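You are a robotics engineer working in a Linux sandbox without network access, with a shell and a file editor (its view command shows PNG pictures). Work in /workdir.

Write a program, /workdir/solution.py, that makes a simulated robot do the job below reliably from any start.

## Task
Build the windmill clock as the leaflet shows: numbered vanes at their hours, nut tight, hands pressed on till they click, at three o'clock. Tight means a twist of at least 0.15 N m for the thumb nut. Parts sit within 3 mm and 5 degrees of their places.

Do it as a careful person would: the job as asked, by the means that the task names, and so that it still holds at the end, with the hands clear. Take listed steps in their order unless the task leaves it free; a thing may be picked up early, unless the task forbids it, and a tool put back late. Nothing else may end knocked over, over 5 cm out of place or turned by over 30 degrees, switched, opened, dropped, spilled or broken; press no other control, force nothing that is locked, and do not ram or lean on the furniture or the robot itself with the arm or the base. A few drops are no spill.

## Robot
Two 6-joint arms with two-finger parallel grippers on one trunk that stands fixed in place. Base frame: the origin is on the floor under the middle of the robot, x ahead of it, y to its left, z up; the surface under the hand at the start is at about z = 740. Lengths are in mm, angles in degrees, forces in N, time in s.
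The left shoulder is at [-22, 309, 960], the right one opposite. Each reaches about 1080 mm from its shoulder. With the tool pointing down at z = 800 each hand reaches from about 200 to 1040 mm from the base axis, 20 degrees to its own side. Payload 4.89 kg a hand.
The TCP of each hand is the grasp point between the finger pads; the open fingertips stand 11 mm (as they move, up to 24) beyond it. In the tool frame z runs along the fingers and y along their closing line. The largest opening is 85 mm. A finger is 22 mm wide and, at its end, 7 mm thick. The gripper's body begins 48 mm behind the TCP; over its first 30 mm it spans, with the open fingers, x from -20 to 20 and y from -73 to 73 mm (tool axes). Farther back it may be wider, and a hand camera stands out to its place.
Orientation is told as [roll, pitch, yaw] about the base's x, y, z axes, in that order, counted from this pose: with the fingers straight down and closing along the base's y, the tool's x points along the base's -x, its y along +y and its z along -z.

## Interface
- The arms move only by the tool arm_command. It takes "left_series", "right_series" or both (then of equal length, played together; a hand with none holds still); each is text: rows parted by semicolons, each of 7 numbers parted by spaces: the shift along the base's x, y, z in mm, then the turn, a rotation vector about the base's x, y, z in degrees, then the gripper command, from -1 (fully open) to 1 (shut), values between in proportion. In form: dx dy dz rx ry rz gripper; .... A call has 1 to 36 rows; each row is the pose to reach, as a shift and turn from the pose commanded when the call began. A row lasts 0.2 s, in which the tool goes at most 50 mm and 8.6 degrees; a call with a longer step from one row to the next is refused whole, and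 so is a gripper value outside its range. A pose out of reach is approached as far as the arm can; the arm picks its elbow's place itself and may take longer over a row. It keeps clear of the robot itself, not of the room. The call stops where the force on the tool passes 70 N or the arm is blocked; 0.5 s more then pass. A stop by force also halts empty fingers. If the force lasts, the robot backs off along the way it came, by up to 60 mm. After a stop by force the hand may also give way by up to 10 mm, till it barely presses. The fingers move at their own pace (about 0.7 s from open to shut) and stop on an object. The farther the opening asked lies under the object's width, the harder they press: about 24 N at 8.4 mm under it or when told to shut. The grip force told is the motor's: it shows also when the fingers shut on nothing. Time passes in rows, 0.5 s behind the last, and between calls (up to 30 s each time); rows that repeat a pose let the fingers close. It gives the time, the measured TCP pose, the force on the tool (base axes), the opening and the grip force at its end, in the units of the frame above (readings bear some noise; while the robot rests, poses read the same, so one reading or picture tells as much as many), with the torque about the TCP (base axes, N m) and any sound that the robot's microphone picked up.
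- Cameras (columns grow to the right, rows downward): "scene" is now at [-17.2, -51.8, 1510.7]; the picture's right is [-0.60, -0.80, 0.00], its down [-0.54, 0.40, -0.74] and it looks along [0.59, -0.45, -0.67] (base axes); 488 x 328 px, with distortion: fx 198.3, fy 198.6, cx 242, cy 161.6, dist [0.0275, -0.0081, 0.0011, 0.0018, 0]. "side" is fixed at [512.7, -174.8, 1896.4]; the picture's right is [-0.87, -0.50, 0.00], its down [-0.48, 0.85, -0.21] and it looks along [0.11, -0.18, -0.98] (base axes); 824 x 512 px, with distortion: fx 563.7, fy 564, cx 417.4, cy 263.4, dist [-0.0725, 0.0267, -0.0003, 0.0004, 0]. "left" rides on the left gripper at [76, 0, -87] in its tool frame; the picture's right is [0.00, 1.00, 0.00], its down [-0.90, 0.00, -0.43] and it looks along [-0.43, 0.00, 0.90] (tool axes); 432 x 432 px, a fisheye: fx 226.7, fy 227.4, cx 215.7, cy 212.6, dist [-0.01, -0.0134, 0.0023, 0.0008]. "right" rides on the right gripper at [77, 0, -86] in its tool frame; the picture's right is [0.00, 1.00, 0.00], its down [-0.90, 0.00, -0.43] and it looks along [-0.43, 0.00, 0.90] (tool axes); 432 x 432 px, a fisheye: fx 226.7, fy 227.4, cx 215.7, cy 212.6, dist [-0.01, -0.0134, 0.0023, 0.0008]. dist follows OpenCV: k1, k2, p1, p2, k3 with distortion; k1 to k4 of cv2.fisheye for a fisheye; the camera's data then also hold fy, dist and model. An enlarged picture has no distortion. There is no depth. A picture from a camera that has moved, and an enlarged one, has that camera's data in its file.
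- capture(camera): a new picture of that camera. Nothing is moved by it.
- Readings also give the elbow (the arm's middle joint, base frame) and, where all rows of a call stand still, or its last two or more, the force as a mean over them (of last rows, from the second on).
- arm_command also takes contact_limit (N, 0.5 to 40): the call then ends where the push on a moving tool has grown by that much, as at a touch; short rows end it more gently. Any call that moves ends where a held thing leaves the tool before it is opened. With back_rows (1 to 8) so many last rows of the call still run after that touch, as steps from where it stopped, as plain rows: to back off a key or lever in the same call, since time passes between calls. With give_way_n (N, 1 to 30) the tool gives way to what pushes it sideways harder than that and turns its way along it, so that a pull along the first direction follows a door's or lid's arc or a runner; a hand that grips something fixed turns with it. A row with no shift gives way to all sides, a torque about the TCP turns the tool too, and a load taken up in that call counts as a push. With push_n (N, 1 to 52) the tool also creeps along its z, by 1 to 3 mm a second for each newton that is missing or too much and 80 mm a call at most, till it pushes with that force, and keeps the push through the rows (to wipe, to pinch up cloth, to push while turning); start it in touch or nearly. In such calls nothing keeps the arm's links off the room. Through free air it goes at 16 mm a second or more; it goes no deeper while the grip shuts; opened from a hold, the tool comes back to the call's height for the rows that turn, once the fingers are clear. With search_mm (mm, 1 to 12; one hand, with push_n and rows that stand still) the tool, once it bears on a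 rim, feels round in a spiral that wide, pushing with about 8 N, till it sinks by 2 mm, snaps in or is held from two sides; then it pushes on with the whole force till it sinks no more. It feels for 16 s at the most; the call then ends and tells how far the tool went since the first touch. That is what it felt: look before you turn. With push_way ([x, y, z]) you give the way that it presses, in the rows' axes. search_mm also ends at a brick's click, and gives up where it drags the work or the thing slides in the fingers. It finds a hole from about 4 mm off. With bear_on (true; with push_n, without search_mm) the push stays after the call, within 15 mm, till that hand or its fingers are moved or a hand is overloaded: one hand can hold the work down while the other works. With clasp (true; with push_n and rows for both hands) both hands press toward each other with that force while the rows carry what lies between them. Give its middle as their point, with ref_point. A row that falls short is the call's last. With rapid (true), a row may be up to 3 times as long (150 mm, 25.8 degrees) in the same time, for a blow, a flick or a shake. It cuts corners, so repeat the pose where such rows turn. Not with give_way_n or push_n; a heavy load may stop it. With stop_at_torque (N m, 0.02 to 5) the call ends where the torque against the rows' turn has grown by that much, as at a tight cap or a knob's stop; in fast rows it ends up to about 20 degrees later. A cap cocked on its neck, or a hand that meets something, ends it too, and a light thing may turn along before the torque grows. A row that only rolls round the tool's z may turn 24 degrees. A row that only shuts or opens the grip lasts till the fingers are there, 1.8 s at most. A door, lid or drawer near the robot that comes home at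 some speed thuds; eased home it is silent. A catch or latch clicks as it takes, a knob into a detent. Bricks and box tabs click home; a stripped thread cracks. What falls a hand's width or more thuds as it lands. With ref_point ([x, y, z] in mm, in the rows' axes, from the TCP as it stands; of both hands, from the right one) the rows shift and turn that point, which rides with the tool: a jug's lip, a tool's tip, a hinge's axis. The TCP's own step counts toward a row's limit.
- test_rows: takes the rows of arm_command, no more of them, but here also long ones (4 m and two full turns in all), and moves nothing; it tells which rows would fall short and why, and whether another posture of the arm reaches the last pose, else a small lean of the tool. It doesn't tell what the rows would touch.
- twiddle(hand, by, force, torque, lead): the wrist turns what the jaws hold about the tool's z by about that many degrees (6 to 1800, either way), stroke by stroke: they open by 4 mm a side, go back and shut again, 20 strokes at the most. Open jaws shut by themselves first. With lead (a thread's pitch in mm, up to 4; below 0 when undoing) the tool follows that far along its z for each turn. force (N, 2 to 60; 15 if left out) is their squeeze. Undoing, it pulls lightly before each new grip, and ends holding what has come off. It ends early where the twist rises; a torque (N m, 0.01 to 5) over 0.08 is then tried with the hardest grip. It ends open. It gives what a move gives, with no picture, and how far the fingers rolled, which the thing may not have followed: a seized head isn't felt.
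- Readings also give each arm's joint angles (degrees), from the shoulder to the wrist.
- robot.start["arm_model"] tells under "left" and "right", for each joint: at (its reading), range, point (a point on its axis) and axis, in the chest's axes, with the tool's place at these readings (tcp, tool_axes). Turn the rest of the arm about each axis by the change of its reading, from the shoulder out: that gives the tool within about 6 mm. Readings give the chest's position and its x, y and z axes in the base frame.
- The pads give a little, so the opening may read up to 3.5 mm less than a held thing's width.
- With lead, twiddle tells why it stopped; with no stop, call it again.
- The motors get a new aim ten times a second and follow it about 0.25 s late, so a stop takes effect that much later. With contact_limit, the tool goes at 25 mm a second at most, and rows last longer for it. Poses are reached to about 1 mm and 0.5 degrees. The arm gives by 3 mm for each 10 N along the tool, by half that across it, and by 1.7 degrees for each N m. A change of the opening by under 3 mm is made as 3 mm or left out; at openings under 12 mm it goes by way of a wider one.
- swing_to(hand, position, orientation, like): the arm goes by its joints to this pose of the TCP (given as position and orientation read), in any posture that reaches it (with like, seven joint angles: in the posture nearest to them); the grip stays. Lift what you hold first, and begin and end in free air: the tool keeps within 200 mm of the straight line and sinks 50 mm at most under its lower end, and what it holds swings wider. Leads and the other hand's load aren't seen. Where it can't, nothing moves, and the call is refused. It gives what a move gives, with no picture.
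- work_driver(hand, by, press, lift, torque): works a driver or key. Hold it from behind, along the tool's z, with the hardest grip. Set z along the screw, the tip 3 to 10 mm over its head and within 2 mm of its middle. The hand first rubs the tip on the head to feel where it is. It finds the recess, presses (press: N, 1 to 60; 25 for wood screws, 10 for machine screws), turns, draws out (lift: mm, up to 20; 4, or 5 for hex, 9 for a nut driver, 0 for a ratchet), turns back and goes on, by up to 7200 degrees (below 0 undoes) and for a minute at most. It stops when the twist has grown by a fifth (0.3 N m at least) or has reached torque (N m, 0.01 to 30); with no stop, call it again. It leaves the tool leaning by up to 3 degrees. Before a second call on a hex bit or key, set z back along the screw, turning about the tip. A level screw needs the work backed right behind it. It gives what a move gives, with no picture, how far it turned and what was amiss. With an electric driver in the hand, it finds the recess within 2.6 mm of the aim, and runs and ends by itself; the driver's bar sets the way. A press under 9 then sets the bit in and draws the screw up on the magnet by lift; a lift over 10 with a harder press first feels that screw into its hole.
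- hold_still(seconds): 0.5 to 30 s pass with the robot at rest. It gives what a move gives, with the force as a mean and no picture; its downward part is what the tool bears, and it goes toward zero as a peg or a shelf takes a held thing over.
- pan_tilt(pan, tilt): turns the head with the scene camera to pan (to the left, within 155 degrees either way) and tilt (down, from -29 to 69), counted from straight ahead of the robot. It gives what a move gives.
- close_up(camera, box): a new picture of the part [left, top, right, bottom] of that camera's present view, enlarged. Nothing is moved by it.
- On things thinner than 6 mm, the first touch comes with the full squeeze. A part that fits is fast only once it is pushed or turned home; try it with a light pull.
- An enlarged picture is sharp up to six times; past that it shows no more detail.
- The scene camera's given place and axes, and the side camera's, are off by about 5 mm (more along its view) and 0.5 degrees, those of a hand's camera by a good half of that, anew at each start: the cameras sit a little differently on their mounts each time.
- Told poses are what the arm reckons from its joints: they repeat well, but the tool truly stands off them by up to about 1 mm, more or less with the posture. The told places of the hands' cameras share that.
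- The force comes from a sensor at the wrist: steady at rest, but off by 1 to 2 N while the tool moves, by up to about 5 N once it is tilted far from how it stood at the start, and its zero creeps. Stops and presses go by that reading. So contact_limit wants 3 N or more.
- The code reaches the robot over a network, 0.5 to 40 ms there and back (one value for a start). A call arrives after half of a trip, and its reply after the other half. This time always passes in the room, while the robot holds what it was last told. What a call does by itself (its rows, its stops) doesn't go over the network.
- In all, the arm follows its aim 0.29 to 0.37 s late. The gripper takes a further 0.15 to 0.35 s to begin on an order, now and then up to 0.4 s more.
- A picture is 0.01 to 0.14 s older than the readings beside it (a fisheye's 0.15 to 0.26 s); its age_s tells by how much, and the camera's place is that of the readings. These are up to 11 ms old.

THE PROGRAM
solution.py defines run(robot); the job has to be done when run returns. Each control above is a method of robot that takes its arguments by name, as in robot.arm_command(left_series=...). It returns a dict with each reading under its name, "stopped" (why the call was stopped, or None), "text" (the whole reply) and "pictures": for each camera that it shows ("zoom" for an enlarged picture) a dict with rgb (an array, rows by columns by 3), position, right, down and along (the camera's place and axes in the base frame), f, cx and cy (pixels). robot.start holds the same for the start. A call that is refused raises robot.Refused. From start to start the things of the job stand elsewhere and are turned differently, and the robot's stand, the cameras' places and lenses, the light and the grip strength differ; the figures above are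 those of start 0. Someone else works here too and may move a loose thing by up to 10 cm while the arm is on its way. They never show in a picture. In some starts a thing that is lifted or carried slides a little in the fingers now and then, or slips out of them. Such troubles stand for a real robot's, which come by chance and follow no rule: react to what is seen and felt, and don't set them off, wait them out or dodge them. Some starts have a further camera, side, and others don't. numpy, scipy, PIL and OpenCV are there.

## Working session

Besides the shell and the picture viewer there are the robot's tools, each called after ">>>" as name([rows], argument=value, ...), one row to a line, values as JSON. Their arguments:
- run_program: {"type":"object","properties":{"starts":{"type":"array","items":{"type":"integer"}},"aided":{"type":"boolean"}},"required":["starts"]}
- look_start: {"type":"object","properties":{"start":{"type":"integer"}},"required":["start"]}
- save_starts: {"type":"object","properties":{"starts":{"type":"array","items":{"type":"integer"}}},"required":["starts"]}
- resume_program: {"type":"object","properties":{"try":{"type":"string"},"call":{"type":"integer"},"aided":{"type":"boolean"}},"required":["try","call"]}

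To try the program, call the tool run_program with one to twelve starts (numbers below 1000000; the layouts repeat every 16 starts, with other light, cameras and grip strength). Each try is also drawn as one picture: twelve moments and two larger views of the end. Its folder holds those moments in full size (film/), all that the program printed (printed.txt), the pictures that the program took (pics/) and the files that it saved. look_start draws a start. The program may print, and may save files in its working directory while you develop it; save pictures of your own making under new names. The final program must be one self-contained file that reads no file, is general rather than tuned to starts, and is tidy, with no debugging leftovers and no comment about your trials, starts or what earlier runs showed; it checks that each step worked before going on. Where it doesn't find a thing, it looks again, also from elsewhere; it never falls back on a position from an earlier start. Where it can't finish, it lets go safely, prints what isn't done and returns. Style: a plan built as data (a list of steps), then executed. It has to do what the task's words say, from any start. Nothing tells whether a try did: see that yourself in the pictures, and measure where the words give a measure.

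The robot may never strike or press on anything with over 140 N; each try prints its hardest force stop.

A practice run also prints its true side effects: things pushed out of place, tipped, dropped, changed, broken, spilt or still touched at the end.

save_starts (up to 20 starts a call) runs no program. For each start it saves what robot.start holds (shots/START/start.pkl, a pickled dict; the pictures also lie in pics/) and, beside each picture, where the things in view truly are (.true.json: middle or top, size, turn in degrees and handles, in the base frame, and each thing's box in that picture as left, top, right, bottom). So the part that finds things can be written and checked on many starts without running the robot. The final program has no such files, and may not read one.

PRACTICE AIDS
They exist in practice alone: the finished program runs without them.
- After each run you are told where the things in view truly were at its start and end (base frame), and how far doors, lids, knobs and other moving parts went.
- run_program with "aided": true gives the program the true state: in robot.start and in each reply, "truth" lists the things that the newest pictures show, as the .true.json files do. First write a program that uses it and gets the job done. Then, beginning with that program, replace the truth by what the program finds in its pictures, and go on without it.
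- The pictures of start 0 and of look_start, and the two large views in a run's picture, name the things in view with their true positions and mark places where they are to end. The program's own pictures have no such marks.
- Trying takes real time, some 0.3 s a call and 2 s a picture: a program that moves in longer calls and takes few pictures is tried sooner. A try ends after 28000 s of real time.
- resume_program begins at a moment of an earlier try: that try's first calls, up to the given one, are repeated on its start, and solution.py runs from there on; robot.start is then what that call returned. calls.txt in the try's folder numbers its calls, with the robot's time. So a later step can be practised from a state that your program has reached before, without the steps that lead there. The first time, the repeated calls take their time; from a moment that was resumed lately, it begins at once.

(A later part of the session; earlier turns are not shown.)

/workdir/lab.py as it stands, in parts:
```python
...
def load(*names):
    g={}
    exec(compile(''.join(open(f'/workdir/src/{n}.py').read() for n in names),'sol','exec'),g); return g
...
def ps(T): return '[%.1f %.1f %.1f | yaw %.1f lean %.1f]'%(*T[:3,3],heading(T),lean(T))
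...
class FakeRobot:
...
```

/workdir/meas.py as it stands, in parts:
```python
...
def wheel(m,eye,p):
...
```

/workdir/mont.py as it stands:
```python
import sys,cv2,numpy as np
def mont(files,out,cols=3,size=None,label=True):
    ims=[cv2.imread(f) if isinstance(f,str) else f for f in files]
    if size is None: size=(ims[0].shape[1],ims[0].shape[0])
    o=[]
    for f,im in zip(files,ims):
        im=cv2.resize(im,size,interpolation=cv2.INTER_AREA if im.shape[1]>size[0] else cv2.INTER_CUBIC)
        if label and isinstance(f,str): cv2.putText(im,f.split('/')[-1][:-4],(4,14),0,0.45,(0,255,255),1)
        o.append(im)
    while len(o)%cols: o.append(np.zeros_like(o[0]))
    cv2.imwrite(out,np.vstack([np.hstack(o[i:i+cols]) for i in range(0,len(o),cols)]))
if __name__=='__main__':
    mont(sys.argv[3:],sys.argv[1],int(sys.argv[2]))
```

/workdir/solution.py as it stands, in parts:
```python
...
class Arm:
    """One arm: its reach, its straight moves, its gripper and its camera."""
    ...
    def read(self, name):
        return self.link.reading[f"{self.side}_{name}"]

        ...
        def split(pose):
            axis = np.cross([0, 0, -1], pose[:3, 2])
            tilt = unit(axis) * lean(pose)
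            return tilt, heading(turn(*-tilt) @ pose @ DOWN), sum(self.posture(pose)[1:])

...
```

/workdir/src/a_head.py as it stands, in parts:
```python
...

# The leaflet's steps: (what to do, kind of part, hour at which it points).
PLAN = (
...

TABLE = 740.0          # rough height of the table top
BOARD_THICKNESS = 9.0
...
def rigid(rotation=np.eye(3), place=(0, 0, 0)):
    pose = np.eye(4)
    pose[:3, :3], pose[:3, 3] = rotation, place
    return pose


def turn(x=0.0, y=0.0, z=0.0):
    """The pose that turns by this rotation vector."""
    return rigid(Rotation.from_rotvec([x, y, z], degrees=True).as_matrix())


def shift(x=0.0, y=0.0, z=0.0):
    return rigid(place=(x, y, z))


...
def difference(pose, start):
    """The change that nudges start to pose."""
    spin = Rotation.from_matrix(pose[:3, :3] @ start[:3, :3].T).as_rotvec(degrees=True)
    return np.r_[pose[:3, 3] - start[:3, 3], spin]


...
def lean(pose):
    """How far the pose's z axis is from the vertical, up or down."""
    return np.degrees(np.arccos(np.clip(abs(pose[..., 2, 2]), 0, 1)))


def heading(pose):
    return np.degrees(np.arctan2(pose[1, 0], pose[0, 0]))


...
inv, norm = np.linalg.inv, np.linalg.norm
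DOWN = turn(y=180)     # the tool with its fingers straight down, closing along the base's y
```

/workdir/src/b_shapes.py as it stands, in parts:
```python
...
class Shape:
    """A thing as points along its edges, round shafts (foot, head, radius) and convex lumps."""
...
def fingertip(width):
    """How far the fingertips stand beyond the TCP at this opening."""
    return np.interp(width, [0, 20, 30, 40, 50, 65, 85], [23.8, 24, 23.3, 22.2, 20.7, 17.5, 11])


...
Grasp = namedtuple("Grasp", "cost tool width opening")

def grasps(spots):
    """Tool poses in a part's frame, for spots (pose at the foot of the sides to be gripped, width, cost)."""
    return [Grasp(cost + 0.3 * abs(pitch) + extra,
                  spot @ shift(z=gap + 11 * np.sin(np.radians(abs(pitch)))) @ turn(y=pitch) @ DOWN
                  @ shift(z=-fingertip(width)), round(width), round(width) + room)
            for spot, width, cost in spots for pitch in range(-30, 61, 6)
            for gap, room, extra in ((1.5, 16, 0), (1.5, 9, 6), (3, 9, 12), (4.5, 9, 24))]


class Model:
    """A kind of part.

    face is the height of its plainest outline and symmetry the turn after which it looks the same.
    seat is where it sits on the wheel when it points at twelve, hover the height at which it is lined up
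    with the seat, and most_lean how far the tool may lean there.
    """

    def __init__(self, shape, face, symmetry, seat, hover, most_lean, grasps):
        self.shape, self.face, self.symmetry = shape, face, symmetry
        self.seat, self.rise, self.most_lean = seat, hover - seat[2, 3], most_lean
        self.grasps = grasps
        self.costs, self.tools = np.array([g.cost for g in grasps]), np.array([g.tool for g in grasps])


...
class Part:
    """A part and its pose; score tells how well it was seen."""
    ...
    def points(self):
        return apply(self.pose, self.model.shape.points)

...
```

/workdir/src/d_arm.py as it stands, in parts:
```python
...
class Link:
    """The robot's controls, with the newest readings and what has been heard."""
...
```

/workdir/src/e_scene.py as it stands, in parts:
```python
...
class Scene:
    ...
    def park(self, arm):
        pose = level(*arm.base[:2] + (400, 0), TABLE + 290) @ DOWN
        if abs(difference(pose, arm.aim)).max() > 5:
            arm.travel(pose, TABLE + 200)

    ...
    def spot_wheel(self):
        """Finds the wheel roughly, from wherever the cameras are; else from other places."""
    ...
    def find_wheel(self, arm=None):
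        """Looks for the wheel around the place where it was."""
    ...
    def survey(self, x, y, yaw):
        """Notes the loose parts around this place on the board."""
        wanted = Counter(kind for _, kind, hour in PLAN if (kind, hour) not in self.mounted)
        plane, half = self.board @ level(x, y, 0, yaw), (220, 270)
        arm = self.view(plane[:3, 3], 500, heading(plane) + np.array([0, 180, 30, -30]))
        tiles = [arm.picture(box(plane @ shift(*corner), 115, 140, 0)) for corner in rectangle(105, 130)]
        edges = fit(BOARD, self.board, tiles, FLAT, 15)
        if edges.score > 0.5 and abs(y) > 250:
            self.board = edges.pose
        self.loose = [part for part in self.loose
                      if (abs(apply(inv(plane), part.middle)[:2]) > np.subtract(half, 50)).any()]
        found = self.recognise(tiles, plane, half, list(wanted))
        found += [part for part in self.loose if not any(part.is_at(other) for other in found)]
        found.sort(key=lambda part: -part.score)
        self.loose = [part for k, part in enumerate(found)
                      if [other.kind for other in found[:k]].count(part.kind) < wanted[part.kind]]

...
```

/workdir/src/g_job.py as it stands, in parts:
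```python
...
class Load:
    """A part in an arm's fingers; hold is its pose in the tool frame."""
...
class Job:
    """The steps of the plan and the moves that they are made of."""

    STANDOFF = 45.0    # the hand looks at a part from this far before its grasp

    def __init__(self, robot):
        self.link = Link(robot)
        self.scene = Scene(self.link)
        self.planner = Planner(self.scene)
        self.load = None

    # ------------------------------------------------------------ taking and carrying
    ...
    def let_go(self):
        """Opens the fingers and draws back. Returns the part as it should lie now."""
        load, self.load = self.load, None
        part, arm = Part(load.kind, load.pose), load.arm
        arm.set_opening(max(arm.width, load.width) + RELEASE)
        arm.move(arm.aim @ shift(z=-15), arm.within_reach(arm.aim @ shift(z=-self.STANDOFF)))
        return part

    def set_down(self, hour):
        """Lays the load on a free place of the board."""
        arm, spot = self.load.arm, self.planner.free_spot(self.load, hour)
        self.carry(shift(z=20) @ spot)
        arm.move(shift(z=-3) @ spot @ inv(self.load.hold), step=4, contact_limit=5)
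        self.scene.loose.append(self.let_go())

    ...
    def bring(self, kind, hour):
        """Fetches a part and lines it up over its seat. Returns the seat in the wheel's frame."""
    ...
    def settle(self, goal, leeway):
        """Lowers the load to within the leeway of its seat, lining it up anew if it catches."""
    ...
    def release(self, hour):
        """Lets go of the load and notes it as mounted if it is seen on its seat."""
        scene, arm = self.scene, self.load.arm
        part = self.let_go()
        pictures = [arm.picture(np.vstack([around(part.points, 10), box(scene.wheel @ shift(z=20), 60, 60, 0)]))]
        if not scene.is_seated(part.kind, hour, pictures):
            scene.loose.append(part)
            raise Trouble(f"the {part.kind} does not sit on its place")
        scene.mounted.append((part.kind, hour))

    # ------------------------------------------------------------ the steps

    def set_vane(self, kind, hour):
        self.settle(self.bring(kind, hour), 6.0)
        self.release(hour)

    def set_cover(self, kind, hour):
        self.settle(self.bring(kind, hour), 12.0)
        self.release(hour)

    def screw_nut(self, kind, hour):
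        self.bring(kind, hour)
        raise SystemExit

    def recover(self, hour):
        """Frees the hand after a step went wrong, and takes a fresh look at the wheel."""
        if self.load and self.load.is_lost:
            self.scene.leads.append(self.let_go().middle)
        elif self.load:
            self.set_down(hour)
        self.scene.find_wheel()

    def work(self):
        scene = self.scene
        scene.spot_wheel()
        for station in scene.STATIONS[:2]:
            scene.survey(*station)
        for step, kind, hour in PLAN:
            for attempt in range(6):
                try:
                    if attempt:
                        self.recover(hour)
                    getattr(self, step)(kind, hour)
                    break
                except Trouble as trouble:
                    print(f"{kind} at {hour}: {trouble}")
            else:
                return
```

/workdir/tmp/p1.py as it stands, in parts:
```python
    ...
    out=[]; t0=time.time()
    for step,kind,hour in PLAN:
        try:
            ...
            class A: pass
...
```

```bash
cd /workdir && python3 - <<'E'
import sys; sys.path.insert(0,'/workdir')
from lab import *
r=FakeRobot(0); m=r.start['arm_model']['right']; print(m)
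a=Arm(Link(r),'right'); print(a.base,a.offset,a.length,a.knuckle,a.hand_length)
L=pickle.load(open('/workdir/tmp/layouts.pkl','rb'))
for n in (2,5,6,10):
    print(n,[(k,ps(inv(L[n][2])@p),p[:3,2].round(2)) for k,p in L[n][0] if lean(p)>2 or p[2,3]<745])
E
```

```text
{'at': [-73.69, -8.34, 0.0, 111.41, 103.19, 89.97, -73.7], 'range': [[-170.0, 170.0], [-95.0, 112.0], [0.0, 0.0], [2.0, 164.0], [-66.0, 273.0], [-170.0, 170.0], [-175.0, 175.0]], 'point': [[60.0, -420.0, 0.0], [192.4, -381.2, 0.0], [192.4, -381.2, 0.0], [49.4, -358.9, 420.5], [156.7, -725.4, 331.8], [278.5, -689.7, 331.8], [306.7, -785.8, 232.0]], 'axis': [[0.0, 0.0, 1.0], [0.9597, 0.2809, 0.0], [0.0, 0.0, 0.0], [0.9597, 0.2809, 0.0], [-0.9597, -0.2809, 0.0], [-0.2809, 0.9597, -0.0019], [0.0011, -0.0017, -1.0]], 'slides': [False, False, False, False, False, False, False], 'tcp': [306.9, -786.1, 90.0], 'tool_axes': [[-1.0, -0.0003, -0.0011], [-0.0003, 1.0, -0.0017], [0.0011, -0.0017, -1.0]]}
[  60.1 -419.9  960. ] 134.00477000000004 817.0340171670093 100.15211047081573 241.8
2 [('minute hand', '[57.4 -461.6 -9.5 | yaw -4.9 lean 0.0]', array([-0.,  0.,  1.])), ('plain', '[184.0 474.7 -6.0 | yaw -67.9 lean 12.9]', array([0.2 , 0.11, 0.97]))]
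5 [('minute hand', '[46.6 -468.8 -9.2 | yaw -161.7 lean 0.0]', array([0., 0., 1.])), ('plain', '[-147.7 449.1 1.2 | yaw 82.9 lean 12.4]', array([0.21, 0.04, 0.98]))]
6 [('minute hand', '[21.3 -457.2 -8.3 | yaw 2.4 lean 0.0]', array([-0.,  0.,  1.])), ('plain', '[-78.1 468.7 -0.3 | yaw -61.1 lean 9.5]', array([0.04, 0.16, 0.99])), ('plain', '[158.0 463.1 -0.6 | yaw -31.4 lean 23.1]', array([0.16, 0.36, 0.92]))]
10 [('nut', '[-103.4 -451.9 3.2 | yaw 11.3 lean 39.1]', array([-0.45, -0.44,  0.78])), ('plain', '[6.0 451.4 0.2 | yaw 95.7 lean 7.5]', array([0.09, 0.09, 0.99])), ('IX', '[-85.2 347.4 4.1 | yaw 0.5 lean 8.4]', array([-0.06, -0.13,  0.99])), ('plain', '[-111.1 454.7 -0.0 | yaw -163.1 lean 16.1]', array([0.19, 0.2 , 0.96]))]
```

```bash
cd /workdir && ls runs/016_start1 runs/016_start1/pics | head -50; ls runs/016_start1/pics | wc -l; python3 -c "
import pickle; print(len(pickle.load(open('runs/016_start1/pics.pkl','rb'))))"; df -h . | tail -1; du -sh runs; cat runs/016_start1/pics/$(ls runs/016_start1/pics | grep zoom.json | head -1)
```

```text
runs/016_start1:
calls.txt
film
film.png
pics
pics.pkl
printed.txt
solution.py
state.pkl

runs/016_start1/pics:
000_left.json
000_left.png
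000_right.json
000_right.png
000_scene.json
000_scene.png
000_side.json
000_side.png
001_zoom.json
001_zoom.png
002_zoom.json
002_zoom.png
006_zoom.json
006_zoom.png
007_zoom.json
007_zoom.png
009_zoom.json
009_zoom.png
010_zoom.json
010_zoom.png
013_zoom.json
013_zoom.png
014_zoom.json
014_zoom.png
016_zoom.json
016_zoom.png
017_zoom.json
017_zoom.png
020_zoom.json
020_zoom.png
021_zoom.json
021_zoom.png
023_zoom.json
023_zoom.png
025_zoom.json
025_zoom.png
026_zoom.json
026_zoom.png
027_zoom.json
68
30
/dev/vda        252G  1.9G   80G   3% /
428M	runs
{"position": [4.7, -4.3, 1521.5], "right": [-0.0476, -0.9989, 0.0], "down": [-0.5766, 0.0275, -0.8166], "along": [0.8156, -0.0388, -0.5773], "f": 210.0, "cx": 243.6, "cy": 161.7, "age_s": 0.031}
```

```bash
cd /workdir && python3 - <<'E'
p='src/b_shapes.py'; s=open(p).read()
old=s[s.index('def grasps('):s.index('class Model:')]
new='''def grasps(spots):
    """Tool poses in a part's frame, for spots (pose at the foot of the sides to be gripped, width, cost).

    The tool may pitch about the closing line and roll across it; the higher fingertip stays by a gap
    over the foot, and the fingers come down with some room to spare.
    """
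    styles = ([(0, 1.5, 16, 0), (0, 1.5, 9, 6), (0, 3, 9, 12), (0, 4.5, 9, 24)]     # roll, gap, room, cost
              + [(roll, 4, 12, 25 + abs(roll)) for roll in (-18, -12, -6, 6, 12, 18)])
    holds = [(extra + 0.3 * abs(pitch), gap + 11 * np.sin(np.radians(abs(pitch))), np.sin(np.radians(abs(roll))),
              turn(x=roll) @ turn(y=pitch) @ DOWN, room)
             for pitch in range(-30, 61, 6) for roll, gap, room, extra in styles]
    return [Grasp(cost + extra, spot @ shift(z=gap - slope * width / 2) @ tool @ shift(z=-fingertip(width)),
                  round(width), round(width) + room)
            for spot, width, cost in spots for extra, gap, slope, tool, room in holds]


'''
s=s.replace(old,new)
open(p,'w').write(s)

p='src/a_head.py'; s=open(p).read()
old=s[s.index("# The leaflet's steps"):s.index('TABLE = 740')]
new='''# What to do, in the leaflet's order: a method of Job, the kind of part and the hour at which it points.
Step = namedtuple("Step", "action kind hour", defaults=(None, None))
PLAN = [
    Step("look_round"),
    Step("set_vane", "III", 3),
    Step("set_vane", "VI", 6),
    Step("set_vane", "IX", 9),
    *(Step("set_vane", "plain", hour) for hour in (1, 2, 4, 5, 7, 8, 10, 11)),
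    Step("check_clock"),
    Step("set_cover", "cover", 12),
    Step("start_nut", "nut", 12),
    Step("tighten_nut"),
    Step("press_hand", "hour hand", 3),
    Step("press_hand", "minute hand", 12),
    Step("check_clock"),
]

'''
s=s.replace(old,new); open(p,'w').write(s)
p='src/e_scene.py'; s=open(p).read()
s=s.replace("for _, kind, hour in PLAN if (kind, hour) not in","for _, kind, hour in PLAN if kind and (kind, hour) not in")
open(p,'w').write(s)

p='src/g_job.py'; s=open(p).read()
old=s[s.index("    # ------------------------------------------------------------ the steps"):]
new='''    # ------------------------------------------------------------ the steps

    def look_round(self, *_):
        self.scene.spot_wheel()
        for station in self.scene.STATIONS[:2]:
            self.scene.survey(*station)

    def check_clock(self, *_):
        pass

    def set_vane(self, kind, hour):
        self.settle(self.bring(kind, hour), 6.0)
        self.release(hour)

    def set_cover(self, kind, hour):
        self.settle(self.bring(kind, hour), 12.0)
        self.release(hour)

    def start_nut(self, kind, hour):
        self.bring(kind, hour)
        raise SystemExit

    # ------------------------------------------------------------ going through the plan

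    def recover(self, hour):
        """Frees the hand after a step went wrong, and takes a fresh look at the wheel."""
        if self.load and self.load.is_lost:
            self.scene.leads.append(self.let_go().middle)
        elif self.load:
            self.set_down(hour)
        if self.scene.wheel is not None:
            self.scene.find_wheel()

    def attempt(self, step):
        """Tries a step until it has worked, or too often."""
        for attempt in range(self.TRIES):
            try:
                if attempt:
                    self.recover(step.hour)
                getattr(self, step.action)(step.kind, step.hour)
                return True
            except Trouble as trouble:
                print(f"{describe(step)}: {trouble}")
        return False

    def withdraw(self):
        """Lets go of what is still held and takes both hands clear of the work."""
        for arm in self.scene.arms:
            self.scene.park(arm)


def describe(step):
    return step.action.replace("_", " ") + (f" ({step.kind} at {step.hour})" if step.kind else "")


def run(robot):
    job, steps = Job(robot), list(PLAN)
    while steps and job.attempt(steps[0]):
        steps.pop(0)
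    job.withdraw()
    print("Not done: " + ", ".join(map(describe, steps)) if steps else "The clock is built.")
'''
s=s.replace(old,new).replace("    STANDOFF = 45.0 ","    TRIES = 7\n    STANDOFF = 45.0 ")
open(p,'w').write(s)
E
cat > exp/dev.py <<'E'


# ======================= development harness (not part of the solution)
import time as _time, pickle as _pickle, traceback as _tb, sys as _sys, json as _json, os as _os
_LOG=open('log.txt','w',buffering=1); _META=[]; _STATES={}; _T0=_time.time()
def ps(T): return '[%.1f %.1f %.1f | yaw %.1f lean %.1f]'%(*T[:3,3],heading(T),lean(T))
def pd(v): return '('+' '.join('%.1f'%x for x in v)+')'
def log(*a): print(*a,file=_LOG)
class Spy:
    def __init__(s, robot, n=0):
        s._r=robot; s.start=robot.start; s.Refused=robot.Refused; s.last=robot.start; s.n=n
    def __getattr__(s, name):
        f=getattr(s._r,name)
        def call(**kw):
            fr=_sys._getframe(1); names=[]
            while fr and len(names)<40: names.append(fr.f_code.co_name); fr=fr.f_back
            tag='<'.join([n for n in names if n not in ('call','follow','move','picture','<lambda>','<listcomp>','wrapper','travel','<genexpr>')][:2])
            try: r=f(**kw)
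            except s.Refused as e: log('REFUSED',name,tag,e); raise
            s.n+=1
            if name in ('close_up','capture'):
                d=dict(list(r['pictures'].values())[0]); d.pop('rgb'); c=kw['camera']; d.update(cam=c,tag=tag,box=kw.get('box'),call=s.n)
                if c in ('left','right'):
                    spin=Rotation.from_euler('xyz',s.last[c+'_orientation'],degrees=True).as_matrix()
                    d.update(tool=rigid(spin,s.last[c+'_position'])@DOWN,width=s.last[c+'_width'])
                    d['mount']=[a.camera.mount for a in _JOB.scene.arms if a.side==c][0]
                    d.update(wheel=_JOB.scene.wheel,board=_JOB.scene.board,mounted=list(_JOB.scene.mounted),loose=[(p.kind,p.pose) for p in _JOB.scene.loose],
                             load=_JOB.load and (_JOB.load.kind,_JOB.load.hold))
                _META.append(d); log('#%d'%s.n,'pic',c,tag)
            else:
                s.last=r; h=kw.get('hand') or ('left' if 'left_series' in kw else 'right' if 'right_series' in kw else (_JOB.scene.working.side if _JOB.scene.working else 'right'))
                opts={k:v for k,v in kw.items() if not k.endswith('series') and k!='hand'}
                if name!='hold_still' or r.get('heard') or r['stopped'] or 'nut' in tag or 'press' in tag:
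                    log('#%d'%s.n,'t%.0f/%.0f'%(r['t'],_time.time()-_T0),name[:4],h[0],tag,opts or '',pd(r[h+'_position']),pd(r[h+'_orientation']),'w',r[h+'_width'],'F',pd(r.get(h+'_mean force',r[h+'_wrist_force'])),'Mz',r[h+'_torque'][2],
                        r.get('heard') or '',('STOP '+r['stopped'][:150]) if r['stopped'] else '')
                extra=[l for l in r['text'].split('\n') if not any(l.startswith(k) for k in ('left','right','t:','chest','head','heard','stopped'))]
                if extra and any(extra): log('   text:',' / '.join(extra)[:500])
            return r
        return call
_fit=fit
def fit(shape,guess,pictures,slack,reach,others=Shape(),calibrate=False):
    m=_fit(shape,guess,pictures,slack,reach,others,calibrate); who=_sys._getframe(1).f_code.co_name
    if who=='<genexpr>': who=_sys._getframe(2).f_code.co_name
    if who in ('measure_load','line_up','is_seated','survey','check_clock'): log('     fit',who,len(shape.points),'%.2f'%m.score,ps(m.pose),pd(difference(m.pose,guess)))
    return m
def _wrap(cls,name,show):
    f=getattr(cls,name)
    def wrapper(self,*a,**k):
        t=_time.process_time(); r=f(self,*a,**k); log('  ==',name,show(self,a,r),'cpu %.1f'%(_time.process_time()-t)); return r
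    setattr(cls,name,wrapper)
_wrap(Scene,'survey',lambda s,a,r:(a,[(p.kind,ps(p.pose),round(p.score,2)) for p in s.loose]))
_wrap(Scene,'examine',lambda s,a,r:r and (r.kind,ps(r.pose),round(r.score,2),pd(difference(r.pose,a[0].pose))))
_wrap(Scene,'calibrate',lambda s,a,r:(ps(s.wheel),pd(difference(a[0].camera.mount,np.eye(4)))))
_wrap(Scene,'find_wheel',lambda s,a,r:ps(s.wheel))
_wrap(Planner,'choose',lambda s,a,r:(a,ps(r[0].pose),r[1].side,ps(r[2].tool),r[2].cost,r[2].width,r[2].opening,r[3]))
_wrap(Planner,'free_spot',lambda s,a,r:ps(r))
_wrap(Job,'lower',lambda s,a,r:'%.1f'%r)
def _state(job):
    S=job.scene
    return dict(wheel=S.wheel,board=S.board,mounted=list(S.mounted),loose=[(p.kind,p.pose,p.score) for p in S.loose],leads=list(S.leads),working=S.working and S.working.side,
        arms={a.side:dict(aim=a.aim,opening=a.opening,mount=a.camera.mount,calibrated=a.calibrated) for a in S.arms},
        load=job.load and (job.load.arm.side,job.load.kind,job.load.hold))
def _restore(job,st):
    S=job.scene; A={a.side:a for a in S.arms}
    S.wheel,S.board,S.mounted,S.leads,S.working=st['wheel'],st['board'],st['mounted'],st['leads'],A.get(st['working'])
    S.loose=[Part(*p) for p in st['loose']]
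    for k,v in st['arms'].items(): a=A[k]; a.aim,a.opening,a.camera.mount,a.calibrated=v['aim'],v['opening'],v['mount'],v['calibrated']
    if st['load']: job.load=Load(A[st['load'][0]],*st['load'][1:])
def checkpoint(job,index):
    spy=job.link.robot; _STATES[spy.n]=dict(_state(job),index=index,reading={k:v for k,v in spy.last.items() if k!='pictures'})
    _pickle.dump(dict(states=_STATES,meta=_META,start=spy.start),open('dev.pkl','wb'))
STOP_AT=None; RESUME=None; EXPERIMENT=None
def run(robot):
    global _JOB
    index=0
    if RESUME:
        old=_pickle.load(open('/workdir/runs/%s/dev.pkl'%RESUME[0],'rb')); st=old['states'][RESUME[1]]
        spy=Spy(robot,RESUME[1]); spy.start=old['start']; job=_JOB=Job(spy); spy.last=job.link.reading=st['reading']; _restore(job,st); index=st['index']
    else:
        spy=Spy(robot); job=_JOB=Job(spy)
    try:
        if EXPERIMENT: EXPERIMENT(job)
        else:
            while index<len(PLAN) and PLAN[index].action!=STOP_AT:
                checkpoint(job,index); log('STEP',index,describe(PLAN[index]),'call',spy.n)
                if not job.attempt(PLAN[index]): break
                index+=1
            checkpoint(job,index); log('END',index,'call',spy.n)
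            if index==len(PLAN) or PLAN[index].action!=STOP_AT: job.withdraw()
    except BaseException: print(_tb.format_exc()[-700:]); log(_tb.format_exc())
    checkpoint(job,index) if spy.n not in _STATES else None
    print('reached step',index,'of',len(PLAN),'calls',spy.n,'t',spy.last['t'],'real',int(_time.time()-_T0))
_print=print
def print(*a,**k):
    _print(*a,**k)
    if 'file' not in k: _print('PRINT',*a,file=_LOG)
E
cat > mk.sh <<'E'
#!/bin/bash
# mk.sh            -> final solution ; mk.sh dev 'python lines' [file] -> with harness
cd /workdir
cat src/[a-g]_*.py > solution.py
if [ "$1" = dev ]; then cat exp/dev.py >> solution.py; [ -n "$3" ] && cat "$3" >> solution.py; echo "$2" >> solution.py; fi
python3 -m py_compile solution.py && wc -l solution.py
E
chmod +x mk.sh; time python3 < tmp/p1.py | tr '|' '\n' | grep -v "p0 c0 $\|p6 \|p12" | tr '\n' '|'; ./mk.sh dev 'STOP_AT="start_nut"'
```

```text
1397 solution.pyTraceback (most recent call last):
  File "<stdin>", line 9, in <module>
  File "sol", line 1009, in choose
KeyError: None

real	0m0.858s
user	0m0.976s
sys	0m0.059s
```

```bash
cd /workdir && sed -i 's/    for step,kind,hour in PLAN:/    for step,kind,hour in [s for s in PLAN if s.kind]:/' tmp/p1.py && time python3 < tmp/p1.py | tr '|' '\n' | grep -v "p0 c0 $\|p6 \|p12" | tr '\n' '|'
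```

```text
1 [834.6 -14.3 748.7 | pla11:l x24 p18 c8 | nut12:r x0 p0 c12 | min12:r x0 p0 c0|10 [650.2 -459.6 749.9 | pla10:r x15 p24 c7 | pla11:r x15 p24 c7 RELAY[-19.9 400.0 0.0 | yaw 0.0 lean 0.0] 0.9s r p0 True | min12:r x0 p0 c0|2 [785.2 35.2 749.4 | VI6:l x24 p0 c2 | pla11:l x-39 p18 c56 RELAY there is no room to set the plain down | min12:r x-0 p0 c16|5 [834.3 34.2 749.4 | pla1:l x15 p18 c17 | min12:r x0 p0 c8|6 [835.3 -14.5 749.9 | pla11:l x-30 p18 c54 RELAY there is no room to set the plain down | min12:r x0 p18 c13 RELAY[20.0 -429.5 0.0 | yaw 90.0 lean 0.0] 0.5s r p0 True|7 [835.9 -15.0 748.7 | pla11:l x24 p18 c8 | min12:r x0 p0 c0|9 [834.6 35.1 749.6 | pla1:l x15 p18 c17 | min12:r x0 p0 c0|
real	0m9.134s
user	0m8.874s
sys	0m0.364s
```

>>> run_program(starts=[9])

```text
start 9: the program ran to its end; ended at 396 s after 223 calls; force stops 0; side effects: clock vane6 is still touched; picture: runs/017_start9/film.png
truly, at the start (base frame, mm): plain vane middle [750.0, -180.0, 753.0], turned -90.0 degrees; plain vane middle [750.0, 250.0, 753.0], turned -90.0 degrees; number three vane middle [910.0, 316.0, 754.0], turned 90.0 degrees; plain vane middle [750.0, -312.0, 753.0], turned -90.0 degrees; plain vane middle [750.0, 316.0, 753.0], turned 90.0 degrees; number six vane middle [750.0, -246.0, 754.0], turned 90.0 degrees; plain vane middle [745.0, 487.0, 753.0], turned -128.0 degrees; plain vane middle [910.0, 250.0, 753.0], turned -90.0 degrees; number nine vane middle [750.0, 382.0, 754.0], turned -90.0 degrees; plain vane middle [910.0, 382.0, 753.0], turned -90.0 degrees; plain vane middle [952.0, 480.0, 753.0], turned 135.0 degrees; hub cover middle [949.0, -206.0, 757.0], turned -2.0 degrees; thumb nut middle [794.0, -380.0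, 754.0], turned 117.0 degrees; hour hand middle [914.0, -314.0, 754.0], turned 22.0 degrees; minute hand middle [851.0, -465.0, 750.0], turned 170.0 degrees; clock frame middle [852.0, 35.0, 787.0], turned -90.0 degrees
truly, at the end (base frame, mm): plain vane middle [750.0, -180.0, 753.0], turned -90.0 degrees; plain vane middle [750.0, 250.0, 753.0], turned -90.0 degrees; number three vane middle [835.0, -58.0, 774.0], turned 180.0 degrees; plain vane middle [750.0, -312.0, 753.0], turned -90.0 degrees; plain vane middle [750.0, 316.0, 753.0], turned 90.0 degrees; number six vane middle [475.0, -419.0, 1010.0], turned 90.0 degrees; plain vane middle [745.0, 487.0, 753.0], turned -128.0 degrees; plain vane middle [910.0, 250.0, 753.0], turned -90.0 degrees; number nine vane middle [750.0, 382.0, 754.0], turned -90.0 degrees; plain vane middle [910.0, 382.0, 753.0], turned -90.0 degrees; plain vane middle [952.0, 480.0, 753.0], turned 135.0 degrees; hub cover middle [949.0, -206.0, 757.0], turned -2.0 degrees; thumb nut middle [794.0, -380.0, 754.0], turned 117.0 degrees; hour hand middle [914.0, -314.0, 754.0], turned 22.0 degrees; minute hand middle [851.0, -465.0, 750.0], turned 170.0 degrees
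set vane (III at 3): the wheel is not where it was
set vane (III at 3): the wheel is not where it was
set vane (VI at 6): the wheel is not where it was
set vane (VI at 6): the wheel is not where it was
set vane (VI at 6): the wheel is not where it was
set vane (VI at 6): the wheel is not where it was
set vane (VI at 6): the wheel is not where it was
set vane (VI at 6): the wheel is not where it was
set vane (VI at 6): the wheel is not where it was
reached step 2 of 19 calls 223 t 395.8 real 594
```

```bash
cd /workdir && grep -v "^#.* pic" runs/017_start9/log.txt | cut -c1-260 | sed -n 1,130p
```

```text
STEP 0 look round call 0
#3 t3/4 arm_ l park<view  (460.0 419.9 1029.6) (-0.1 0.0 0.0) w 85.0 F (0.2 0.0 0.0) Mz -0.01  
#4 t6/7 arm_ r view<find_wheel  (839.7 19.6 960.2) (5.1 -8.5 -0.3) w 85.0 F (0.2 -0.5 0.1) Mz 0.01  
  == find_wheel [838.4 35.3 749.0 | yaw 0.1 lean 0.0] cpu 0.9
#7 t9/12 arm_ r view<calibrate  (850.1 33.3 943.1) (2.0 -10.1 20.2) w 85.0 F (0.4 -0.8 0.3) Mz 0.02  
#11 t14/18 arm_ r view<calibrate  (812.8 78.9 869.3) (0.1 0.0 121.0) w 85.0 F (0.5 -0.6 0.4) Mz 0.02  
#15 t18/25 arm_ r view<calibrate  (824.4 21.1 897.5) (3.1 -29.8 24.2) w 85.0 F (0.6 -0.5 0.5) Mz 0.02  
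#19 t24/32 arm_ r view<calibrate  (845.8 -14.7 869.8) (0.1 0.0 -80.1) w 85.0 F (0.1 -0.4 0.3) Mz 0.0  
  == calibrate ('[835.8 35.9 749.2 | yaw -0.3 lean 0.0]', '(1.8 -0.9 -2.5 0.1 -0.3 0.3)') cpu 4.0
#23 t31/43 arm_ r view<survey  (775.7 -303.8 1151.8) (1.6 -9.8 0.3) w 85.0 F (0.8 -0.3 -0.4) Mz 0.0  
     fit survey 834 0.84 [837.5 34.8 749.2 | yaw -0.3 lean 0.0] (1.0 -4.1 -0.0 0.0 0.0 -0.7)
  == survey ((0, -330, 0), [('VI', '[751.3 -245.9 749.2 | yaw 179.8 lean 0.0]', np.float64(0.95)), ('plain', '[751.0 -312.0 749.2 | yaw -0.2 lean 0.0]', np.float64(0.94)), ('hour hand', '[885.1 -326.6 749.2 | yaw 21.3 lean 0.0]', np.float64(0.86)), ('plain', '
#29 t43/67 arm_ r park<view  (459.9 -420.0 1030.1) (0.0 0.0 0.0) w 85.0 F (0.8 -0.5 0.5) Mz 0.0  
#30 t47/71 arm_ l view<find_wheel  (862.4 58.6 959.1) (0.0 0.2 39.9) w 85.0 F (-0.2 0.5 0.4) Mz -0.01  
  == find_wheel [832.8 36.3 749.2 | yaw -0.3 lean 0.0] cpu 0.9
#33 t51/77 arm_ l view<calibrate  (845.4 39.0 944.1) (-1.9 -9.7 -15.1) w 85.0 F (0.1 0.1 0.1) Mz -0.01  
#37 t56/84 arm_ l view<calibrate  (838.8 85.9 870.3) (0.1 0.0 83.4) w 85.0 F (0.1 0.0 0.3) Mz 0.01  
#41 t61/91 arm_ l view<calibrate  (819.5 54.3 897.5) (-7.0 -29.2 -12.3) w 85.0 F (-0.4 0.2 -0.2) Mz -0.04  
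#45 t66/97 arm_ l view<calibrate  (811.7 -9.6 870.5) (0.2 -0.1 -115.0) w 85.0 F (0.0 0.3 0.6) Mz 0.0  
  == calibrate ('[834.4 35.0 749.4 | yaw -0.1 lean 0.0]', '(-0.5 -1.8 4.2 0.0 -0.4 -0.1)') cpu 4.6
#49 t74/111 arm_ l view<survey  (846.1 364.7 1157.5) (-0.2 -0.2 -0.5) w 85.0 F (-0.2 0.2 0.1) Mz -0.02  
     fit survey 834 0.83 [834.8 34.9 749.4 | yaw -0.0 lean 0.0] (-2.7 0.1 -0.0 -0.0 0.0 0.2)
  == survey ((0, 330, 0), [('IX', '[749.9 381.9 749.4 | yaw -0.0 lean 0.0]', np.float64(0.97)), ('VI', '[751.3 -245.9 749.2 | yaw 179.8 lean 0.0]', np.float64(0.95)), ('plain', '[751.0 -312.0 749.2 | yaw -0.2 lean 0.0]', np.float64(0.94)), ('plain', '[749.7 31
STEP 1 set vane (III at 3) call 54
  == choose (('III', 3), '[910.1 316.0 749.4 | yaw -180.0 lean 0.0]', 'left', '[12.7 0.0 24.8 | yaw -0.0 lean 6.0]', 1.7999999999999998, 40, 56, np.True_) cpu 0.0
#55 t88/137 arm_ l approach<take  (902.0 316.1 818.7) (-0.3 6.0 -0.2) w 56.3 F (-0.1 -0.1 0.2) Mz 0.0  
  == examine ('III', '[909.6 316.1 749.4 | yaw 180.0 lean 0.0]', np.float64(0.83), '(-0.5 0.1 0.0 0.0 0.0 -0.0)') cpu 0.0
#58 t91/140 arm_ l take<bring  (899.3 315.8 797.7) (-0.2 6.0 -0.2) w 56.3 F (-0.1 0.5 0.2) Mz 0.02  
#59 t92/142 arm_ l take<bring {'contact_limit': 7} (896.8 316.1 774.0) (-0.2 6.0 -0.2) w 56.3 F (0.0 0.4 0.5) Mz 0.01  
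#60 t95/147 arm_ l set_opening<take  (896.8 316.2 774.1) (-0.1 6.0 -0.2) w 39.5 F (-0.2 0.1 0.7) Mz 0.01  
#61 t100/155 arm_ l carry<bring  (834.5 -69.9 812.4) (-0.3 6.0 89.7) w 39.5 F (-0.1 0.5 0.3) Mz 0.0  
     fit measure_load 264 0.85 [834.3 -57.2 787.6 | yaw -90.1 lean 0.2] (-0.5 -0.1 0.0 0.0 0.0 -0.0)
     fit line_up 1698 0.00 [834.4 35.0 749.4 | yaw -0.1 lean 0.0] (0.0 0.0 0.0 0.0 0.0 0.0)
PRINT set vane (III at 3): the wheel is not where it was
  == free_spot [734.6 -125.0 749.4 | yaw 180.0 lean 0.0] cpu 0.3
#64 t104/163 arm_ l carry<set_down  (721.6 -125.7 794.1) (0.0 6.0 -0.2) w 39.5 F (-0.2 0.5 0.4) Mz 0.02  
#65 t106/167 arm_ l set_down<recover {'contact_limit': 5} (722.3 -125.6 774.3) (0.0 6.1 -0.2) w 39.5 F (-0.1 0.5 1.5) Mz 0.0  STOP stopped in row 7 (left hand): the force on the tool changed by as much as was asked; the commanded pose now lies on the row's lin
#66 t108/170 arm_ l set_opening<let_go  (722.3 -125.6 774.2) (0.0 6.1 -0.2) w 48.3 F (-0.1 0.2 0.7) Mz 0.02  
#67 t109/171 arm_ l let_go<set_down  (727.0 -125.2 818.9) (-0.1 6.1 -0.2) w 48.3 F (0.1 0.2 -0.2) Mz 0.0  
#68 t112/174 arm_ l view<find_wheel  (861.2 58.1 959.7) (-0.1 0.0 39.6) w 48.3 F (-0.4 -0.1 0.4) Mz -0.01  
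  == find_wheel [834.5 34.3 749.4 | yaw -0.3 lean 0.0] cpu 1.0
  == choose (('III', 3), '[734.9 -125.1 749.6 | yaw 179.9 lean 0.1]', 'left', '[12.7 0.0 24.8 | yaw -0.0 lean 6.0]', 1.7999999999999998, 40, 56, np.True_) cpu 0.0
#71 t116/181 arm_ l approach<take  (726.7 -125.1 818.8) (0.0 6.1 0.2) w 56.3 F (-0.1 0.4 0.5) Mz 0.01  
  == examine ('III', '[734.9 -125.9 749.4 | yaw 180.0 lean 0.0]', np.float64(0.82), '(-0.1 -0.8 -0.2 -0.1 -0.1 0.0)') cpu 0.1
#74 t118/184 arm_ l take<bring  (724.3 -126.1 798.1) (0.0 6.1 0.2) w 56.3 F (-0.1 0.5 0.8) Mz 0.0  
#75 t120/186 arm_ l take<bring {'contact_limit': 7} (722.0 -126.3 773.9) (-0.1 6.1 0.2) w 56.3 F (-0.3 0.2 0.8) Mz 0.01  
#76 t121/189 arm_ l set_opening<take  (722.0 -126.3 774.0) (-0.1 6.0 0.2) w 39.5 F (-0.2 0.1 0.8) Mz 0.01  
#77 t125/195 arm_ l carry<bring  (834.3 -70.2 812.1) (-0.1 6.0 89.8) w 39.5 F (-0.2 0.4 0.3) Mz -0.01  
     fit measure_load 264 0.83 [833.7 -57.6 787.7 | yaw -90.1 lean 0.0] (-0.2 -0.1 0.0 0.0 -0.0 0.3)
     fit line_up 1698 0.00 [834.5 34.3 749.4 | yaw -0.3 lean 0.0] (0.0 0.0 0.0 0.0 0.0 0.0)
PRINT set vane (III at 3): the wheel is not where it was
  == free_spot [734.6 -125.0 749.4 | yaw 180.0 lean 0.0] cpu 0.3
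#80 t130/203 arm_ l carry<set_down  (721.7 -125.8 794.1) (0.2 5.9 0.2) w 39.5 F (0.1 0.4 0.1) Mz 0.02  
#81 t132/207 arm_ l set_down<recover {'contact_limit': 5} (721.7 -126.0 773.5) (0.1 6.0 0.2) w 39.5 F (-0.2 0.4 1.3) Mz 0.01  STOP stopped in row 7 (left hand): the force on the tool changed by as much as was asked; the commanded pose now lies on the row's lin
#82 t133/209 arm_ l set_opening<let_go  (721.7 -126.0 773.4) (0.1 6.0 0.2) w 48.6 F (-0.2 0.4 0.6) Mz 0.0  
#83 t134/210 arm_ l let_go<set_down  (726.9 -125.7 818.5) (0.1 6.0 0.2) w 48.6 F (-0.1 0.4 -0.1) Mz -0.01  
#84 t137/213 arm_ l view<find_wheel  (861.2 57.9 959.4) (-0.1 -0.1 40.2) w 48.3 F (-0.2 0.0 0.2) Mz -0.01  
  == find_wheel [834.4 34.4 749.4 | yaw -0.2 lean 0.0] cpu 1.0
  == choose (('III', 3), '[734.4 -125.3 748.9 | yaw -179.8 lean 0.2]', 'left', '[12.7 0.0 24.8 | yaw 180.0 lean 6.0]', 1.7999999999999998, 40, 56, np.True_) cpu 0.0
#87 t143/222 arm_ l approach<take  (772.9 -62.4 904.5) (-3.7 -0.7 -103.8) w 56.3 F (0.0 0.1 0.2) Mz 0.01  
#88 t147/226 arm_ l approach<take  (726.2 -125.4 818.8) (-0.3 -5.9 -179.8) w 56.3 F (0.1 -0.2 0.7) Mz 0.0  
  == examine ('III', '[734.6 -126.0 749.4 | yaw -179.7 lean 0.0]', np.float64(0.9), '(0.1 -0.7 0.5 -0.2 -0.0 0.0)') cpu 0.1
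#91 t149/229 arm_ l take<bring  (724.7 -125.3 798.2) (0.2 -5.8 -179.8) w 56.3 F (0.1 0.5 0.6) Mz 0.02  
#92 t151/231 arm_ l take<bring {'contact_limit': 7} (721.7 -125.4 774.1) (0.2 -5.8 -179.8) w 56.3 F (-0.2 0.3 0.5) Mz 0.01  
#93 t153/236 arm_ l set_opening<take  (721.8 -125.4 774.2) (0.2 -5.8 -179.8) w 39.9 F (-0.1 0.3 0.5) Mz 0.01  
#94 t156/240 arm_ l carry<bring  (833.4 -70.8 812.5) (0.4 -5.9 -90.2) w 39.9 F (-0.1 0.4 0.0) Mz -0.01  
     fit measure_load 264 0.74 [832.9 -57.0 787.7 | yaw -90.3 lean 0.2] (-1.0 1.2 -0.0 0.0 0.0 -0.1)
     fit line_up 1698 0.63 [834.6 35.3 749.4 | yaw -0.1 lean 0.0] (0.3 0.9 -0.0 0.0 0.0 0.0)
#97 t159/245 arm_ l line_up<bring  (834.8 -70.9 812.2) (0.4 -5.9 -90.3) w 39.9 F (-0.5 0.1 0.0) Mz 0.0  
     fit measure_load 264 0.74 [834.4 -57.3 787.7 | yaw -90.4 lean 0.2] (-0.3 -0.2 -0.0 0.0 0.0 -0.0)
     fit line_up 1698 0.62 [834.6 34.8 749.4 | yaw -0.1 lean 0.0] (-0.1 -0.5 -0.0 0.0 0.0 0.0)
#100 t163/251 arm_ l lower<settle {'contact_limit': 9} (835.0 -70.9 794.3) (0.3 -5.9 -90.3) w 39.5 F (0.0 0.4 2.9) Mz -0.01  
  == lower 0.1 cpu 0.0
#101 t164/253 arm_ l set_opening<let_go  (834.8 -70.7 793.2) (0.3 -5.9 -90.3) w 49.7 F (-0.2 0.4 0.9) Mz 0.0  
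#102 t165/255 arm_ l let_go<release  (835.0 -66.6 838.0) (0.4 -5.9 -90.3) w 49.7 F (-0.4 0.4 -0.4) Mz -0.01  
     fit is_seated 1698 0.57 [834.8 34.9 749.4 | yaw -0.0 lean 0.0] (0.2 0.1 -0.0 0.0 0.0 0.1)
     fit is_seated 264 0.83 [834.8 -57.3 769.4 | yaw -90.3 lean 0.0] (-0.1 -0.2 -0.0 0.0 0.0 -0.3)
     fit is_seated 264 0.86 [834.5 -56.5 771.2 | yaw -90.3 lean 2.0] (-0.3 0.6 1.8 1.5 1.4 -0.3)
STEP 2 set vane (VI at 6) call 104
  == choose (('VI', 6), '[751.3 -245.9 749.2 | yaw 179.8 lean 0.0]', 'right', '[15.0 -0.0 23.7 | yaw -0.0 lean 0.0]', 0.0, 40, 56, np.True_) cpu 0.0
#105 t170/262 arm_ l park<approach  (459.7 419.3 1030.0) (-0.1 -0.2 0.0) w 49.7 F (0.3 0.2 0.0) Mz 0.0  
#106 t174/264 arm_ r approach<take  (736.6 -245.6 817.9) (0.0 -0.1 0.0) w 56.0 F (0.9 -0.3 0.1) Mz 0.01  
  == examine ('VI', '[750.3 -245.7 749.4 | yaw 179.7 lean 0.0]', np.float64(0.91), '(-1.0 0.2 0.2 -0.0 0.0 -0.1)') cpu 0.1
#109 t176/268 arm_ r take<bring  (734.9 -245.7 797.1) (0.0 -0.1 0.0) w 56.0 F (0.8 -0.5 0.1) Mz 0.01  
#110 t178/270 arm_ r take<bring {'contact_limit': 7} (735.1 -245.6 772.9) (0.0 -0.1 0.0) w 56.0 F (0.1 -0.3 0.3) Mz 0.02  
#111 t180/274 arm_ r set_opening<take  (735.1 -245.6 773.0) (0.0 -0.1 -0.2) w 39.9 F (0.1 -0.3 0.1) Mz 0.02  
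#112 t183/280 arm_ r carry<bring  (727.6 35.0 811.1) (-0.1 -0.1 0.2) w 39.9 F (0.7 -0.6 -0.3) Mz -0.01  
     fit measure_load 264 0.68 [742.7 35.2 787.5 | yaw 179.8 lean 0.1] (-0.2 0.4 -0.0 0.0 -0.0 -0.3)
     fit line_up 1962 0.00 [834.8 34.9 749.4 | yaw -0.0 lean 0.0] (0.0 0.0 0.0 0.0 0.0 0.0)
PRINT set vane (VI at 6): the wheel is not where it was
  == free_spot [734.5 -245.0 749.4 | yaw 180.0 lean 0.0] cpu 0.2
#115 t188/288 arm_ r carry<set_down  (719.3 -245.0 794.5) (-0.1 0.4 0.2) w 39.9 F (0.2 -0.1 -0.2) Mz 0.0  
#116 t190/292 arm_ r set_down<recover {'contact_limit': 5} (719.3 -244.9 772.8) (-0.1 0.4 0.2) w 39.9 F (0.0 -0.3 2.9) Mz 0.0  
#117 t192/294 arm_ r set_opening<let_go  (719.0 -245.0 770.6) (-0.1 0.4 0.2) w 48.6 F (0.1 -0.3 1.2) Mz 0.0  
#118 t193/296 arm_ r let_go<set_down  (719.1 -244.9 815.8) (-0.1 0.4 0.2) w 48.6 F (0.6 -0.6 -0.6) Mz -0.02  
#119 t196/299 arm_ r park<view  (459.7 -419.6 1029.9) (-0.1 0.2 0.2) w 48.6 F (0.7 -0.7 -0.4) Mz -0.01  
#120 t200/303 arm_ l view<find_wheel  (861.8 57.8 960.2) (0.1 -0.2 39.9) w 49.7 F (0.1 -0.2 0.0) Mz 0.0  
  == find_wheel [834.8 34.3 749.4 | yaw -0.2 lean 0.0] cpu 1.0
  == choose (('VI', 6), '[734.5 -244.6 748.1 | yaw 179.8 lean 0.3]', 'right', '[15.0 -0.0 23.7 | yaw -0.0 lean 0.0]', 0.0, 40, 56, np.True_) cpu 0.0
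#123 t205/312 arm_ l park<approach  (460.5 419.4 1029.8) (-0.1 0.1 -0.2) w 49.7 F (0.3 -0.2 0.0) Mz -0.03  
#124 t208/315 arm_ r approach<take  (720.1 -243.8 817.1) (-0.3 0.2 -0.3) w 55.6 F (0.2 -0.4 0.0) Mz 0.01  
  == examine ('VI', '[734.1 -244.4 749.4 | yaw 179.8 lean 0.0]', np.float64(0.9), '(-0.4 0.2 1.3 0.2 -0.2 0.1)') cpu 0.1
#127 t210/319 arm_ r take<bring  (718.9 -243.7 797.2) (-0.3 0.2 -0.3) w 55.6 F (0.5 -0.5 0.5) Mz 0.01  
#128 t212/321 arm_ r take<bring {'contact_limit': 7} (718.7 -243.5 773.2) (-0.3 0.2 -0.3) w 55.6 F (0.3 -0.8 0.0) Mz 0.01  
#129 t214/326 arm_ r set_opening<take  (718.7 -243.6 773.3) (-0.3 0.2 -0.3) w 39.9 F (0.5 -0.4 0.0) Mz 0.0  
#130 t218/332 arm_ r carry<bring  (727.1 35.7 811.5) (-0.2 0.1 -0.3) w 39.9 F (0.6 -0.8 -0.5) Mz -0.02  
     fit measure_load 264 0.76 [742.7 36.0 787.6 | yaw 179.3 lean 0.1] (0.0 1.1 -0.0 0.0 0.0 -0.6)
     fit line_up 1962 0.00 [834.8 34.3 749.4 | yaw -0.2 lean 0.0] (0.0 0.0 0.0 0.0 0.0 0.0)
PRINT set vane (VI at 6): the wheel is not where it was
  == free_spot [734.5 -245.0 749.4 | yaw 180.0 lean 0.0] cpu 0.3
#133 t223/340 arm_ r carry<set_down  (718.6 -245.6 794.7) (-0.2 0.6 0.2) w 39.9 F (0.1 0.2 0.0) Mz 0.0  
#134 t225/344 arm_ r set_down<recover {'contact_limit': 5} (718.5 -245.3 772.6) (-0.2 0.6 0.2) w 39.9 F (0.4 -0.7 1.0) Mz 0.0  STOP stopped in row 7 (right hand): the force on the tool changed by as much as was asked; the commanded pose now lies on the row's l
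#135 t226/346 arm_ r set_opening<let_go  (718.5 -245.3 772.6) (-0.2 0.6 0.2) w 48.6 F (0.1 -0.7 0.3) Mz 0.01  
#136 t227/348 arm_ r let_go<set_down  (719.2 -245.4 817.8) (-0.2 0.6 0.2) w 48.6 F (0.0 -1.0 -0.6) Mz -0.02  
#137 t230/351 arm_ r park<view  (460.6 -419.8 1030.1) (0.2 -0.1 0.2) w 48.6 F (0.9 -0.2 -0.1) Mz -0.01  
#138 t234/355 arm_ l view<find_wheel  (861.7 56.5 959.6) (0.1 0.2 39.9) w 49.7 F (0.1 0.3 0.3) Mz 0.0  
  == find_wheel [834.8 34.3 749.4 | yaw -0.2 lean 0.0] cpu 1.0
  == choose (('VI', 6), '[734.1 -244.9 747.9 | yaw 179.7 lean 0.4]', 'right', '[15.0 -0.0 23.7 | yaw -0.0 lean 0.0]', 0.0, 40, 56, np.True_) cpu 0.0
#141 t239/364 arm_ l park<approach  (459.7 419.5 1029.6) (-0.1 0.2 -0.3) w 49.7 F (0.5 -0.2 -0.1) Mz 0.0  
#142 t242/367 arm_ r approach<take  (719.4 -244.3 817.1) (-0.3 0.1 -0.2) w 56.0 F (0.0 -0.2 0.4) Mz 0.01  
  == examine ('VI', '[733.8 -244.9 749.4 | yaw 179.7 lean 0.0]', np.float64(0.91), '(-0.3 -0.0 1.5 0.4 -0.2 -0.0)') cpu 0.0
#145 t244/370 arm_ r take<bring  (718.4 -244.3 797.6) (-0.3 0.1 -0.2) w 56.0 F (0.4 -0.4 0.5) Mz 0.01  
#146 t246/371 arm_ r take<bring {'contact_limit': 7} (718.8 -244.7 772.9) (-0.3 0.1 -0.2) w 56.0 F (0.4 -0.7 0.9) Mz 0.01  
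#147 t248/376 arm_ r set_opening<take  (718.7 -244.7 772.9) (-0.3 0.1 -0.2) w 39.9 F (0.3 -0.6 0.7) Mz 0.01  
#148 t252/382 arm_ r carry<bring  (727.6 34.6 811.1) (-0.2 0.0 -0.2) w 39.9 F (0.3 -1.1 -0.1) Mz 0.0  
     fit measure_load 264 0.65 [742.4 34.8 787.6 | yaw 179.5 lean 0.1] (-0.3 0.5 -0.0 0.0 0.0 -0.3)
     fit line_up 1962 0.00 [834.8 34.3 749.4 | yaw -0.2 lean 0.0] (0.0 0.0 0.0 0.0 0.0 0.0)
PRINT set vane (VI at 6): the wheel is not where it was
  == free_spot [734.5 -245.0 749.4 | yaw 180.0 lean 0.0] cpu 0.2
#151 t257/391 arm_ r carry<set_down  (719.3 -245.2 794.9) (-0.6 0.5 0.3) w 39.9 F (0.0 -0.2 -0.4) Mz -0.01  
```

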